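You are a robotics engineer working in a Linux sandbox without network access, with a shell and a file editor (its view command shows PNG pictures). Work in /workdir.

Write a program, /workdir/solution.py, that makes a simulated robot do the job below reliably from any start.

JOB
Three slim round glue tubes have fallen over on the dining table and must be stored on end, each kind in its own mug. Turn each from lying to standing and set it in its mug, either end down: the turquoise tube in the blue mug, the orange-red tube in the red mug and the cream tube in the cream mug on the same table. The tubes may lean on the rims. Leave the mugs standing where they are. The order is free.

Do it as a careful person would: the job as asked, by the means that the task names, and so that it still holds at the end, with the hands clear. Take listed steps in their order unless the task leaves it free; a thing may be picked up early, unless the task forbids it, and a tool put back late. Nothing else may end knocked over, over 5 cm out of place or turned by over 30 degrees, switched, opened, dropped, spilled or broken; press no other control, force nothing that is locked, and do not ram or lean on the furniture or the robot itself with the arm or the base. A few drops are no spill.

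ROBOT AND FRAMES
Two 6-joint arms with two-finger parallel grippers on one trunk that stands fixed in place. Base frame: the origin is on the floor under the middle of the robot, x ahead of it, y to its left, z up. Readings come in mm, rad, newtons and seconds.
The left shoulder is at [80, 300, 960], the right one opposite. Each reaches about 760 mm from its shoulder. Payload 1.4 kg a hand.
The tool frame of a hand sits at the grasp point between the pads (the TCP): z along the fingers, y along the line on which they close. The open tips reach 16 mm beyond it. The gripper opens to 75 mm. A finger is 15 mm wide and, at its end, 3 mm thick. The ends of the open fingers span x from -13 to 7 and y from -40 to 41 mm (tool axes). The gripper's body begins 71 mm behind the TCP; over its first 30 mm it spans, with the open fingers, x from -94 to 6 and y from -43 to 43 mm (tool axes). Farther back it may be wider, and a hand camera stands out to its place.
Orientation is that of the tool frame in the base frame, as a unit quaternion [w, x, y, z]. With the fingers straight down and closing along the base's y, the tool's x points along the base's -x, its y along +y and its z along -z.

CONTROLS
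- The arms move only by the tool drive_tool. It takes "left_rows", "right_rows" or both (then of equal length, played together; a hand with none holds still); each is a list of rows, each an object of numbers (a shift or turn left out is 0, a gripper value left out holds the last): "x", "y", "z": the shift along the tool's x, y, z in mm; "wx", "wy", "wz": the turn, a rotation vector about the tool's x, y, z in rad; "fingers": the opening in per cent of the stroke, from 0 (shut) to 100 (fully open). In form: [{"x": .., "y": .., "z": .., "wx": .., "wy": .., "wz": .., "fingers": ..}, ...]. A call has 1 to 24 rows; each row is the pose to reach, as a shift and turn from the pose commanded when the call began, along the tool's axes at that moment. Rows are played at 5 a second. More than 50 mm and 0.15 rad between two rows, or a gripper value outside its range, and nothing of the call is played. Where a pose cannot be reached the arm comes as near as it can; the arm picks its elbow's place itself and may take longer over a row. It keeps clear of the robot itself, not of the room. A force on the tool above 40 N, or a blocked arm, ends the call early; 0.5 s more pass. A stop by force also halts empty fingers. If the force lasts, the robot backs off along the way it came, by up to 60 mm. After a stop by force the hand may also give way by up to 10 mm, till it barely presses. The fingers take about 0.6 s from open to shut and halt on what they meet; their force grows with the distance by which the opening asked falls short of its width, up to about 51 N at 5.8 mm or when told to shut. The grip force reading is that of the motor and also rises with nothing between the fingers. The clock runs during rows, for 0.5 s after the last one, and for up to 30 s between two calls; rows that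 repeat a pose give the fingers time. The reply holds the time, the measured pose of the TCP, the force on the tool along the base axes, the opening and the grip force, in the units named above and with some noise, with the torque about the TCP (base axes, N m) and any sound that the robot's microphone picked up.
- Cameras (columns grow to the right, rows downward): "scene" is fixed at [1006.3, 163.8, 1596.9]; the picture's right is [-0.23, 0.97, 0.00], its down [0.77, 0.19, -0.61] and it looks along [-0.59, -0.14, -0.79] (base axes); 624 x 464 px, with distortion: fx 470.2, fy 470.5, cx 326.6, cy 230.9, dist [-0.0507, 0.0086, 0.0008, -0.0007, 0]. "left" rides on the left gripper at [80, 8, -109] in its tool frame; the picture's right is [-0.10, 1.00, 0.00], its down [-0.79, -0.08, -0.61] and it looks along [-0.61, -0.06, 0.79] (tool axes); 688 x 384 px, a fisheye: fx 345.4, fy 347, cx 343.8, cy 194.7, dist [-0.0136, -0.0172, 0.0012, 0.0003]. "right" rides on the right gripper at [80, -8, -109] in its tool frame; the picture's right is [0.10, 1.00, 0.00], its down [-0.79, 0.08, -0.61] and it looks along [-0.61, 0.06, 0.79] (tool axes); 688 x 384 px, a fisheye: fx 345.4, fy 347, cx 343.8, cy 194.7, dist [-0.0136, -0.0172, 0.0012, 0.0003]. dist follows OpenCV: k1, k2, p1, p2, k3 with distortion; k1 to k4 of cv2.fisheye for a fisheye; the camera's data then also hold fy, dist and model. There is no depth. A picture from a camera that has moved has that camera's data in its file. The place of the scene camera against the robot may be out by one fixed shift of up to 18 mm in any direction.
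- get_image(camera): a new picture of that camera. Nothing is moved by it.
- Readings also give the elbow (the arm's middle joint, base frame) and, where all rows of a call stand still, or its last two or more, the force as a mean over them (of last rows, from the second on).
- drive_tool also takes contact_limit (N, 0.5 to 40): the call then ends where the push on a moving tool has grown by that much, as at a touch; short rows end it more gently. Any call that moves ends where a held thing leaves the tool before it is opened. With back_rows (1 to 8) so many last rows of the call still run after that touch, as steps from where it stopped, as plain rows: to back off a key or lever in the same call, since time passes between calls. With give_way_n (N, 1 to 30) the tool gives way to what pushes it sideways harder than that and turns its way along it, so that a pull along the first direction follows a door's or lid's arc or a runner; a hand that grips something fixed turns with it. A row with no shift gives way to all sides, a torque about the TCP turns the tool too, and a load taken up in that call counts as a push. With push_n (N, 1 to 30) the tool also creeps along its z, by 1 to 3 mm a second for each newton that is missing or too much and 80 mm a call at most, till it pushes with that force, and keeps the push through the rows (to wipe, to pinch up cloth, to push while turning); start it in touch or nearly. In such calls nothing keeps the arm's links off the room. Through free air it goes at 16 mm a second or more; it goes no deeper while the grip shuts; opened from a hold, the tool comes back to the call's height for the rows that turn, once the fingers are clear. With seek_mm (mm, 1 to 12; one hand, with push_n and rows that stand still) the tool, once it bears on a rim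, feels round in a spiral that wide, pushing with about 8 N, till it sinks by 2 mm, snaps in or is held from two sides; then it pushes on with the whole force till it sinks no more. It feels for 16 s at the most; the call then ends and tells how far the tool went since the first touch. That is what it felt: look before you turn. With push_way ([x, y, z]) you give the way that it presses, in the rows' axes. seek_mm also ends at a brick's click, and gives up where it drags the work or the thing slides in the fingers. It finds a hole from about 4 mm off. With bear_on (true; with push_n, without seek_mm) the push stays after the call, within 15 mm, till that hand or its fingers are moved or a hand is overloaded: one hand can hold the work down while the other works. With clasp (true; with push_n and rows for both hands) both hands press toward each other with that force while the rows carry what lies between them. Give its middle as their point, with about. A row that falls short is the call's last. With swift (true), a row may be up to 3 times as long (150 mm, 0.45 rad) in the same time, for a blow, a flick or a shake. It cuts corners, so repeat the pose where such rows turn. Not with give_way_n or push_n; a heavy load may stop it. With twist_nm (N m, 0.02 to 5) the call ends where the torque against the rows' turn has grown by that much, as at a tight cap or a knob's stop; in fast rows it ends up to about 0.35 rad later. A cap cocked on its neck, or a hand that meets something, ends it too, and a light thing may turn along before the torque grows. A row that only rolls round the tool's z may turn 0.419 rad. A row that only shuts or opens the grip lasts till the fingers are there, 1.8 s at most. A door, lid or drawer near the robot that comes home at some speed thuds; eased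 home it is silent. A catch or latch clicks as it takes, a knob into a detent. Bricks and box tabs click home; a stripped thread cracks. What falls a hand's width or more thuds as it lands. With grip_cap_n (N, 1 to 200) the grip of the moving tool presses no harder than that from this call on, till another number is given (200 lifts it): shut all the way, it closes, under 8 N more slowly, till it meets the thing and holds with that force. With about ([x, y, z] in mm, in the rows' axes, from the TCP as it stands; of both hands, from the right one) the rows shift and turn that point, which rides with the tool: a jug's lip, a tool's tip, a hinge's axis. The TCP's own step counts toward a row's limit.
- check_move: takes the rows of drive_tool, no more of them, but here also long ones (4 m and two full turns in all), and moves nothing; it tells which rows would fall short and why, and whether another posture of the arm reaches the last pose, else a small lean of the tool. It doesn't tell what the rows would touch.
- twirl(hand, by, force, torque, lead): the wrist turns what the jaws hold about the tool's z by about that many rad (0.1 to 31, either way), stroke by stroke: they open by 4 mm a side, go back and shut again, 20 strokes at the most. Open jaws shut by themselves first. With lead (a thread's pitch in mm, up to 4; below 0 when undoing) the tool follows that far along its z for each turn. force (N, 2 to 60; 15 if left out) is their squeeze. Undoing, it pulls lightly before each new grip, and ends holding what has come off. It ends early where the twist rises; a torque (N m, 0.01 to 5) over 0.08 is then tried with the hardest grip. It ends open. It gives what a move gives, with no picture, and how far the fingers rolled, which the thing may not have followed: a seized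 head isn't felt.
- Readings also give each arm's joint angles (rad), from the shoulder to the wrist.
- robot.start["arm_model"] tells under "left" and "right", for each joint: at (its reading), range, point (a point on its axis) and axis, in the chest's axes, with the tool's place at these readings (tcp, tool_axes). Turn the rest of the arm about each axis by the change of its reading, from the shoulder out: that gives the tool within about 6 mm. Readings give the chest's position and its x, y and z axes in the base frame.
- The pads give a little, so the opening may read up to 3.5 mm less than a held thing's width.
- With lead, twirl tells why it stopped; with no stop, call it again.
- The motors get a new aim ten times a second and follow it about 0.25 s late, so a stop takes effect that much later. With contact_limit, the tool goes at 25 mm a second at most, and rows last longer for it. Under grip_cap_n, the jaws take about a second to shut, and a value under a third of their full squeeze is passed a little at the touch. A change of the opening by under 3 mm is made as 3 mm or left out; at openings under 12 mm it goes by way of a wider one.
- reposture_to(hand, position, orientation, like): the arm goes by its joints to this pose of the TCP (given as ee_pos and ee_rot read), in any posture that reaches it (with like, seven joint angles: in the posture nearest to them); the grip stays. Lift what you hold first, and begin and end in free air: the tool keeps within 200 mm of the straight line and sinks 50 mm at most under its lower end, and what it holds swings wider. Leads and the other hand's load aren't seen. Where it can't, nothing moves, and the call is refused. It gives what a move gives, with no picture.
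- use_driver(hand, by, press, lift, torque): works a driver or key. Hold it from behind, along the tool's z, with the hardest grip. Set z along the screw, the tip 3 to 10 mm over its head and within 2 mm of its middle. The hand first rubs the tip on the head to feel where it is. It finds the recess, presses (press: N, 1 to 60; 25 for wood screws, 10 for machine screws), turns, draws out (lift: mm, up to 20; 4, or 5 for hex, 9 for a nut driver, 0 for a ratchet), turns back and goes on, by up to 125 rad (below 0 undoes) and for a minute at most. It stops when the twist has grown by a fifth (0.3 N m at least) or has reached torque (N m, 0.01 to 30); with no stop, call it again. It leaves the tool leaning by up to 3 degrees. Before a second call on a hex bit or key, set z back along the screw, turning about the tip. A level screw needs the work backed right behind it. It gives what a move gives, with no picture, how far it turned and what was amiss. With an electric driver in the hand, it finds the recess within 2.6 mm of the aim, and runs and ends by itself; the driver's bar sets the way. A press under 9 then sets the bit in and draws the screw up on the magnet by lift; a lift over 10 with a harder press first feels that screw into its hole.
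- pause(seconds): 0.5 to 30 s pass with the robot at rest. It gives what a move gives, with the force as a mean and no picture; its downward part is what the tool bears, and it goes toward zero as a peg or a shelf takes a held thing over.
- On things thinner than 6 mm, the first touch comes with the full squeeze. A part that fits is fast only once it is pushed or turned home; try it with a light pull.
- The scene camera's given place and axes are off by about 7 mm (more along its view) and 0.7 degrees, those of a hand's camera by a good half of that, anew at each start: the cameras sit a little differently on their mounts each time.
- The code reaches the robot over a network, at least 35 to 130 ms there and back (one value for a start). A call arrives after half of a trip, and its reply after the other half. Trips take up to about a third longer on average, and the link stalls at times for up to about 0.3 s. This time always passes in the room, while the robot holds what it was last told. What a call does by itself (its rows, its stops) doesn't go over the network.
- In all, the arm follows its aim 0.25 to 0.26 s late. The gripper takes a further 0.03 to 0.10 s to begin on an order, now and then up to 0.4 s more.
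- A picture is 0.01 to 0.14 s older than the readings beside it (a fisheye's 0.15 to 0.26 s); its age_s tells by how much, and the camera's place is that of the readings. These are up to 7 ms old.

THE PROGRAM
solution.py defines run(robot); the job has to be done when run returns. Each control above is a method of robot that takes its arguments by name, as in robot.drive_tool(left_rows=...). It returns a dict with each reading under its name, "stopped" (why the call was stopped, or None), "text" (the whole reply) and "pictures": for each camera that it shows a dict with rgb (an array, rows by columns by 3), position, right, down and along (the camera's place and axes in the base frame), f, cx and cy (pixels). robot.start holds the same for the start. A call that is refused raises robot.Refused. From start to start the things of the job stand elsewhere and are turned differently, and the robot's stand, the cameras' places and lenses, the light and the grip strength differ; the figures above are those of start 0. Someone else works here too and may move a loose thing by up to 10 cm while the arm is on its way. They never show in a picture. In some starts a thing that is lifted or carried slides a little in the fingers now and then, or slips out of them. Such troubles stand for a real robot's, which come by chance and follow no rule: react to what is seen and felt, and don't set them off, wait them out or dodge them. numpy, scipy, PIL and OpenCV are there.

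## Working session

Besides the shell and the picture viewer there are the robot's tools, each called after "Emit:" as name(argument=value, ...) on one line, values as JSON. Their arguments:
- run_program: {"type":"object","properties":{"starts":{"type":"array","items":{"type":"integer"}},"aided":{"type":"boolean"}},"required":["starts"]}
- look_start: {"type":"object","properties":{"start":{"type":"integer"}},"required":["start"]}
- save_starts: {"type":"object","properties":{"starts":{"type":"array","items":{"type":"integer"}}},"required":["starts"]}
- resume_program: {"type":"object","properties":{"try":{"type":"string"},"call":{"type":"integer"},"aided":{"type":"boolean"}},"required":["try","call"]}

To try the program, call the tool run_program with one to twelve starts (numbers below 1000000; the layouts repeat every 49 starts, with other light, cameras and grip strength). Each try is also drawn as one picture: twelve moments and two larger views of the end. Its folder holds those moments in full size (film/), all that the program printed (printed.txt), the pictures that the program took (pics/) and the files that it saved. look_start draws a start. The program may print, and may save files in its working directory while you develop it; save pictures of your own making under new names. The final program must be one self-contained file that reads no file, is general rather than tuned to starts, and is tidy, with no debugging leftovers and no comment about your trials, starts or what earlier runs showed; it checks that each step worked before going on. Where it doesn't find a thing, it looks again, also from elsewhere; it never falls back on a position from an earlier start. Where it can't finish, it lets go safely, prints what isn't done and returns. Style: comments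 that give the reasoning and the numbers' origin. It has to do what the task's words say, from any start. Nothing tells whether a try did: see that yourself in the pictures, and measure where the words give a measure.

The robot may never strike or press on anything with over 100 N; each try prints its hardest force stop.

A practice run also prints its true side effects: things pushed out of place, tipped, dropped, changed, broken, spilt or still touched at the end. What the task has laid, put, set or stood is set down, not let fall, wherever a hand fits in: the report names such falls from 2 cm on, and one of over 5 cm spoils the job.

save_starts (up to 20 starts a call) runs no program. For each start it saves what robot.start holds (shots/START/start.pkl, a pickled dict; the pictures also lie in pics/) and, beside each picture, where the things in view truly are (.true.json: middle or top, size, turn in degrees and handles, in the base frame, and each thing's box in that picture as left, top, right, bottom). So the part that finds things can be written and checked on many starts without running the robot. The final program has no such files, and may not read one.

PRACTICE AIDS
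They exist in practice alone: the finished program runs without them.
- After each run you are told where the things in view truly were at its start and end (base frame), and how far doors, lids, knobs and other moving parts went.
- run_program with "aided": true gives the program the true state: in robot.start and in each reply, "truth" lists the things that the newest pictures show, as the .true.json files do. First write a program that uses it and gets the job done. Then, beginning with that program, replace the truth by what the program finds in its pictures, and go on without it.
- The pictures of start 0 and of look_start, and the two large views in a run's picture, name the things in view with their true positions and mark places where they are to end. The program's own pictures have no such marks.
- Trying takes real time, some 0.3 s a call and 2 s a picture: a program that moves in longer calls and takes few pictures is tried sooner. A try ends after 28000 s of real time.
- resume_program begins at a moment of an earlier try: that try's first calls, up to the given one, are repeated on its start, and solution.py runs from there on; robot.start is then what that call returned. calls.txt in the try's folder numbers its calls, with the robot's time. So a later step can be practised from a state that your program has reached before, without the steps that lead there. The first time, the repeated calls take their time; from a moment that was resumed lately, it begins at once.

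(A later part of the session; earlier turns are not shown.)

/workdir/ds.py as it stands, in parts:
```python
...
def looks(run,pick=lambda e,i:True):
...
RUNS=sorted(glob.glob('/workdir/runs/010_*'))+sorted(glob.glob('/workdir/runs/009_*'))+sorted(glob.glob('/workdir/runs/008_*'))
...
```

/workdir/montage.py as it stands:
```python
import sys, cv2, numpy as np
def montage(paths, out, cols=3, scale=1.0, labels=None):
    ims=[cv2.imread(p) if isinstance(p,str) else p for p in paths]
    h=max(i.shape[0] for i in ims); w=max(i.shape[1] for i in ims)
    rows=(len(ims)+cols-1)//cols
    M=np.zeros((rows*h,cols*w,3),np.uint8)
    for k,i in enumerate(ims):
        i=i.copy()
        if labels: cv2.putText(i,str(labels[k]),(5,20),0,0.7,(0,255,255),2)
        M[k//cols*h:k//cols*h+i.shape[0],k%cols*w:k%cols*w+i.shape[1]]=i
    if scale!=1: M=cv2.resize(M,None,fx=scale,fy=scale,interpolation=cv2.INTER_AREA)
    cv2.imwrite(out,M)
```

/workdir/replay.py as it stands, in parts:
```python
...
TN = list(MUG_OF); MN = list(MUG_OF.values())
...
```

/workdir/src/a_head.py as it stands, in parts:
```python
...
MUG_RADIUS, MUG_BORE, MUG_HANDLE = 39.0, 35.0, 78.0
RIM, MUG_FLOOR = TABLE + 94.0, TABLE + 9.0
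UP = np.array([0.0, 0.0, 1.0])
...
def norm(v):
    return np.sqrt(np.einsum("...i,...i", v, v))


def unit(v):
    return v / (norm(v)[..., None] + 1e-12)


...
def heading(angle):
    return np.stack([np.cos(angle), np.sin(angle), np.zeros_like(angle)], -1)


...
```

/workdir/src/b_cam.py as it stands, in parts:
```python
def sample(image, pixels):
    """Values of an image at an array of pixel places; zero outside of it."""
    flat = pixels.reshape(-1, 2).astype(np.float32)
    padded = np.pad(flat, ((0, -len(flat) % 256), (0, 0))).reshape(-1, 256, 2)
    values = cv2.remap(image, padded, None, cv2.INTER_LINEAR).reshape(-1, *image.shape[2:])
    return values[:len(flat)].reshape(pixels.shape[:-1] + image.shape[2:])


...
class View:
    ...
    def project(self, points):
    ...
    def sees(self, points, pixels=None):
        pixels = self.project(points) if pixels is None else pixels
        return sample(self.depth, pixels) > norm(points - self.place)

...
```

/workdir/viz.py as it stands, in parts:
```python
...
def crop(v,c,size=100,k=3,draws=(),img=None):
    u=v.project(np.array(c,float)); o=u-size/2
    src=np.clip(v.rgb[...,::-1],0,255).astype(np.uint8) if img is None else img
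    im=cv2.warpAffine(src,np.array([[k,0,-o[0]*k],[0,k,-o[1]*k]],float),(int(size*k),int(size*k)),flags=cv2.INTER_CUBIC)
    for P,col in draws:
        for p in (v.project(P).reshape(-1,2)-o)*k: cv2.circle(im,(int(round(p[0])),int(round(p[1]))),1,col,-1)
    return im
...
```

```bash
cd /workdir && cat > t1.py <<'E'
from ds import *
from viz import *
from montage import montage
ims=[]
for run in RUNS[:16]:
    for i,e,job,vs in looks(run,lambda e,i:i==0):
        c,u=e['true']['cream tube']
        for v in vs:
            sz=max(60,v.focal[0]*230/norm(c-v.place))
            ims.append(cv2.resize(crop(v,c,sz,200/sz),(200,200)))
montage(ims,'v/a.png',cols=9)
E
python t1.py
```

```text
(no output)
```

View /workdir/v/a.png

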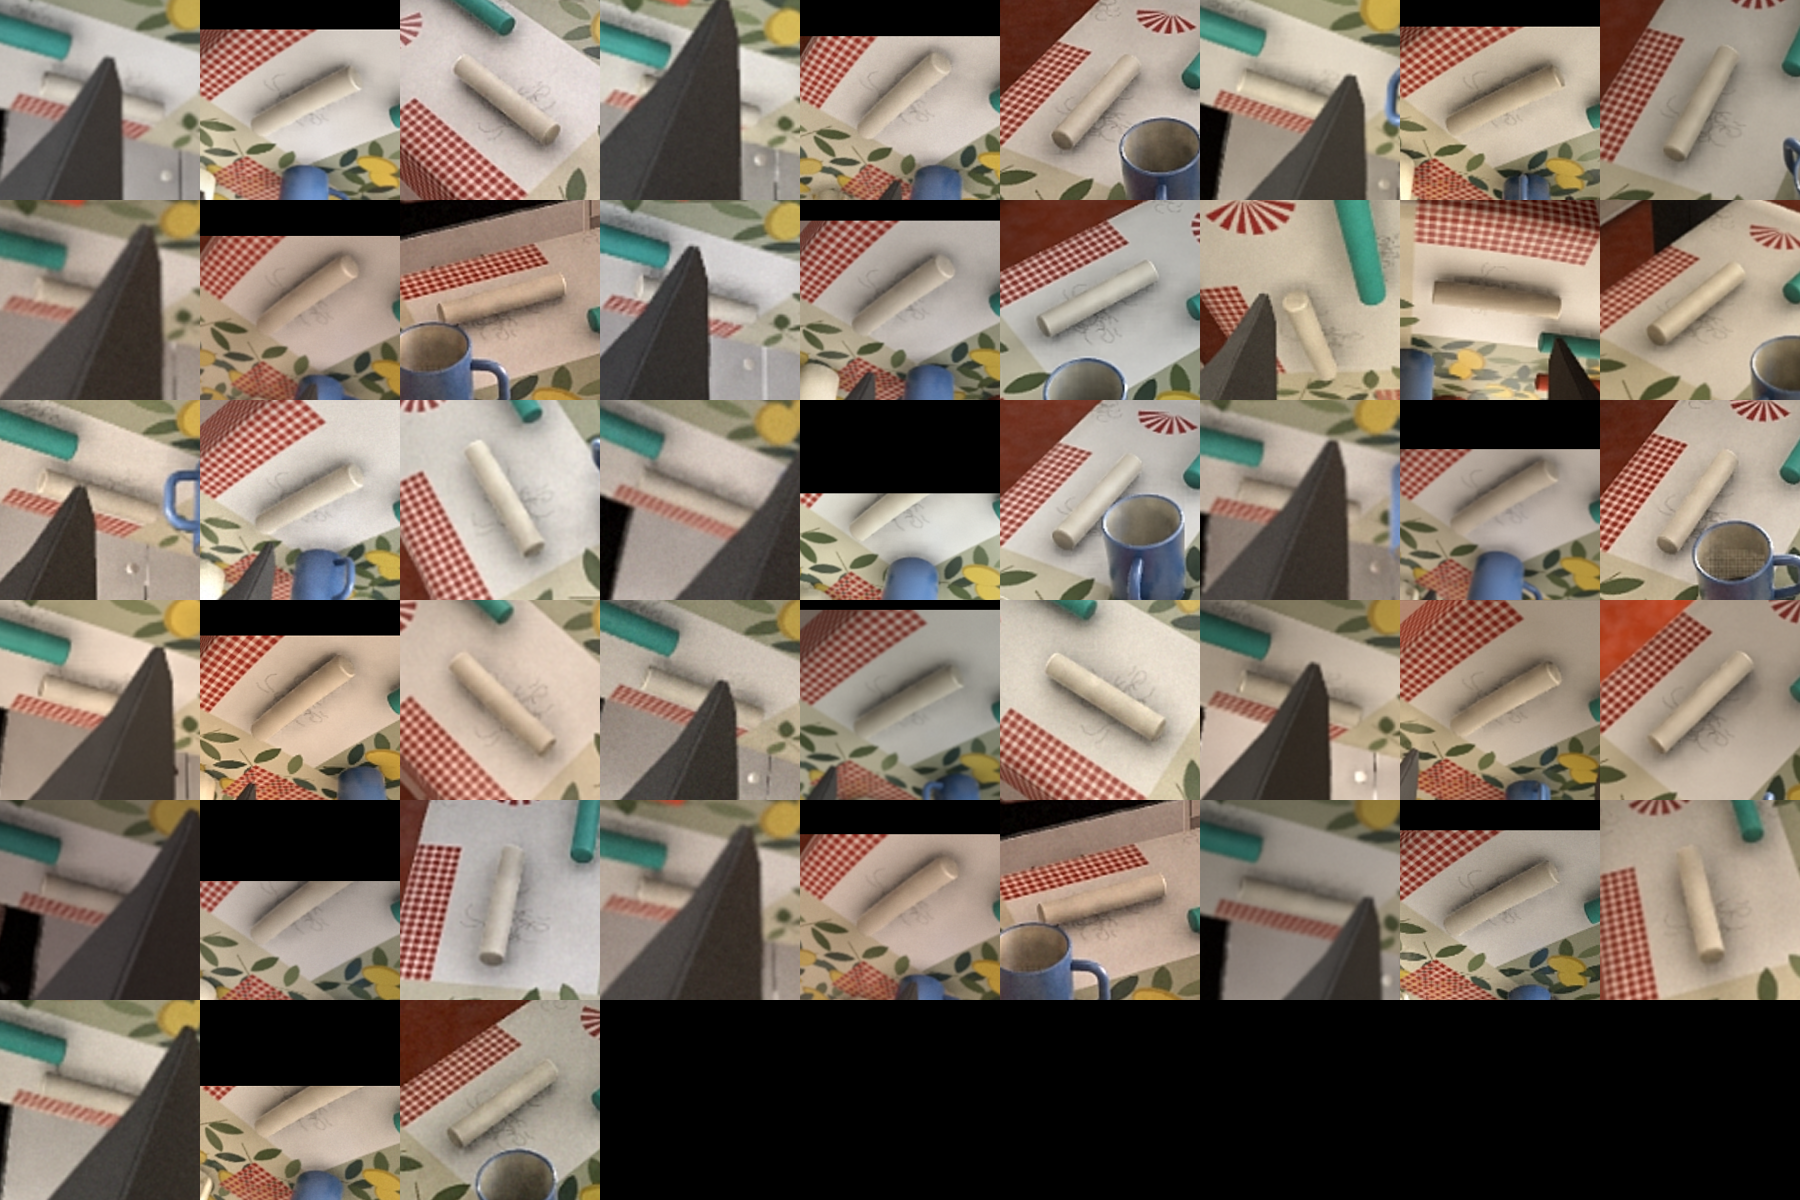

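```bash
cd /workdir && cp src/c_find.py c_find_old.py && cat > t2.py <<'E'
from ds import *
# colour statistics inside each thing in all kinds of view
S={}
for run in RUNS:
    for i,e,job,vs in looks(run,lambda e,i:i%3==0 or 'sight_load' in e['tag']):
        for v in vs:
            kind='hand' if v.fisheye else 'scene'
            for n in TN:
                c,u=e['true'][n]; st='lie' if c[2]<780 else 'up'
                L=c+np.linspace(-55,55,9)[:,None]*u
                if st=='up': L=L[L[:,2]>RIM+25]
                if len(L)<2 or v.sees(L).mean()<0.99: continue
                col=sample(v.colour,v.project(L)); S.setdefault((n,st,kind),[]).append(np.r_[np.median(col,0),np.median(sample(v.rgb,v.project(L)).max(-1))])
            for n in MN:
                m=np.r_[e['true'][n][:2],RIM]; t=v.place-m; f=np.arctan2(t[1],t[0]); el=unit(t)[2]
                if el<0.3: continue
                P=m+MUG_RADIUS*heading(f+np.array([-.7,-.35,0,.35,.7]))-30*UP
                if v.sees(P).all() and el<0.9: S.setdefault((n,'wall',kind),[]).append(np.r_[np.median(sample(v.colour,v.project(P)),0),0])
                P=m+22*heading(np.arange(8)*np.pi/4)
                if v.sees(P).all(): S.setdefault((n,'lining',kind),[]).append(np.r_[np.median(sample(v.colour,v.project(P)),0),0])
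np.set_printoptions(precision=2,suppress=True,linewidth=200)
for k in sorted(S):
    A=np.array(S[k]); print(k,len(A),*[np.percentile(A[:,j],[3,15,50,85,97]) for j in range(3)],(A[:,3]>250).mean().round(2))
E
OMP_NUM_THREADS=1 python t2.py
```

```text
('blue mug', 'lining', 'hand') 197 [-1.03 -0.81 -0.42 -0.06  0.09] [-0.35 -0.19  0.    0.03  0.07] [-0.01  0.02  0.05  0.08  0.13] 0.0
('blue mug', 'lining', 'scene') 239 [-1.15 -0.92 -0.76 -0.58 -0.41] [-0.27 -0.21  0.03  0.05  0.07] [0.04 0.06 0.1  0.13 0.17] 0.0
('blue mug', 'wall', 'hand') 211 [-0.75 -0.49 -0.36 -0.24 -0.09] [-0.35 -0.33 -0.28 -0.22 -0.09] [-0.41 -0.39 -0.36 -0.31 -0.14] 0.0
('blue mug', 'wall', 'scene') 232 [-0.93 -0.79 -0.73 -0.65 -0.62] [-0.19 -0.14 -0.09 -0.04  0.01] [-0.33 -0.27 -0.2  -0.11 -0.07] 0.0
('cream mug', 'lining', 'hand') 120 [-0.75 -0.6  -0.37 -0.07  0.09] [-0.    0.01  0.02  0.04  0.05] [0.02 0.04 0.07 0.09 0.11] 0.0
('cream mug', 'lining', 'scene') 243 [-1.07 -0.92 -0.73 -0.6  -0.36] [0.03 0.03 0.05 0.07 0.08] [0.06 0.08 0.11 0.14 0.17] 0.0
('cream mug', 'wall', 'hand') 155 [-0.1   0.06  0.17  0.29  0.38] [-0.2  -0.06 -0.    0.02  0.03] [-0.11 -0.03  0.06  0.08  0.1 ] 0.0
('cream mug', 'wall', 'scene') 178 [-0.51 -0.34 -0.2  -0.1  -0.04] [0.04 0.05 0.06 0.07 0.1 ] [0.08 0.12 0.15 0.18 0.21] 0.0
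('cream tube', 'lie', 'hand') 54 [-0.38 -0.33 -0.03  0.1   0.2 ] [0.01 0.01 0.03 0.05 0.06] [0.02 0.04 0.05 0.09 0.11] 0.0
('cream tube', 'lie', 'scene') 70 [-0.36 -0.33 -0.05  0.12  0.16] [-0.    0.01  0.02  0.04  0.05] [0.   0.01 0.04 0.09 0.11] 0.0
('cream tube', 'up', 'hand') 75 [-0.14  0.01  0.26  0.35  0.48] [-0.07 -0.07 -0.01  0.02  0.05] [-0.12 -0.05  0.01  0.05  0.18] 0.15
('cream tube', 'up', 'scene') 120 [-0.58 -0.33 -0.16 -0.06  0.03] [0.02 0.02 0.04 0.06 0.07] [0.02 0.04 0.06 0.11 0.14] 0.0
('orange-red tube', 'lie', 'hand') 149 [-1.08 -0.98 -0.67 -0.44 -0.36] [0.65 0.67 0.75 0.78 0.81] [0.11 0.14 0.22 0.28 0.3 ] 0.01
('orange-red tube', 'lie', 'scene') 139 [-0.89 -0.71 -0.52 -0.38 -0.28] [0.6  0.63 0.73 0.76 0.81] [0.09 0.13 0.19 0.23 0.29] 0.0
('orange-red tube', 'up', 'hand') 11 [-1.46 -0.84 -0.44 -0.25 -0.18] [0.19 0.53 0.75 0.8  0.83] [0.09 0.2  0.26 0.3  0.32] 0.18
('orange-red tube', 'up', 'scene') 18 [-1.03 -0.96 -0.72 -0.71 -0.68] [0.78 0.78 0.79 0.81 0.84] [0.23 0.25 0.27 0.32 0.35] 0.0
('red mug', 'lining', 'hand') 121 [-0.97 -0.72 -0.41 -0.17 -0.03] [0.   0.01 0.05 0.09 0.45] [0.04 0.06 0.09 0.14 0.19] 0.0
('red mug', 'lining', 'scene') 236 [-0.96 -0.85 -0.7  -0.56 -0.5 ] [0.02 0.05 0.06 0.09 0.59] [0.07 0.1  0.14 0.17 0.22] 0.0
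('red mug', 'wall', 'hand') 138 [-1.07 -0.88 -0.68 -0.54 -0.43] [0.58 0.67 0.79 0.81 0.83] [0.15 0.16 0.19 0.23 0.27] 0.0
('red mug', 'wall', 'scene') 244 [-1.16 -1.12 -1.01 -0.84 -0.53] [0.43 0.51 0.57 0.65 0.68] [0.03 0.16 0.21 0.3  0.35] 0.0
('turquoise tube', 'lie', 'hand') 84 [-0.87 -0.77 -0.64 -0.48 -0.36] [-0.76 -0.73 -0.68 -0.64 -0.61] [-0.04 -0.01  0.02  0.05  0.07] 0.0
('turquoise tube', 'lie', 'scene') 97 [-0.83 -0.71 -0.49 -0.33 -0.11] [-0.79 -0.7  -0.66 -0.6  -0.46] [-0.05 -0.01  0.01  0.05  0.06] 0.0
('turquoise tube', 'up', 'hand') 66 [-0.77 -0.57 -0.27 -0.04  0.09] [-0.88 -0.86 -0.8  -0.72 -0.6 ] [-0.06 -0.03  0.01  0.06  0.1 ] 0.0
('turquoise tube', 'up', 'scene') 72 [-0.96 -0.82 -0.68 -0.64 -0.5 ] [-0.75 -0.71 -0.65 -0.61 -0.59] [0.01 0.02 0.06 0.08 0.1 ] 0.0
```

```bash
cd /workdir && cat > t1.py <<'E'
from ds import *
from viz import *
from montage import montage
ims=[]
for run in RUNS[:18]:
    got=0
    for i,e,job,vs in looks(run,lambda e,i:'sight_load' in e['tag'] and e['name']=='cream tube'):
        if got: break
        got=1
        c,u=e['true']['cream tube']
        for v in vs:
            sz=max(60,v.focal[0]*330/norm(c-v.place))
            ims.append(cv2.resize(crop(v,c-30*UP,sz,240/sz),(240,240)))
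montage(ims,'v/a.png',cols=8)
E
python t1.py
```

```text
(no output)
```

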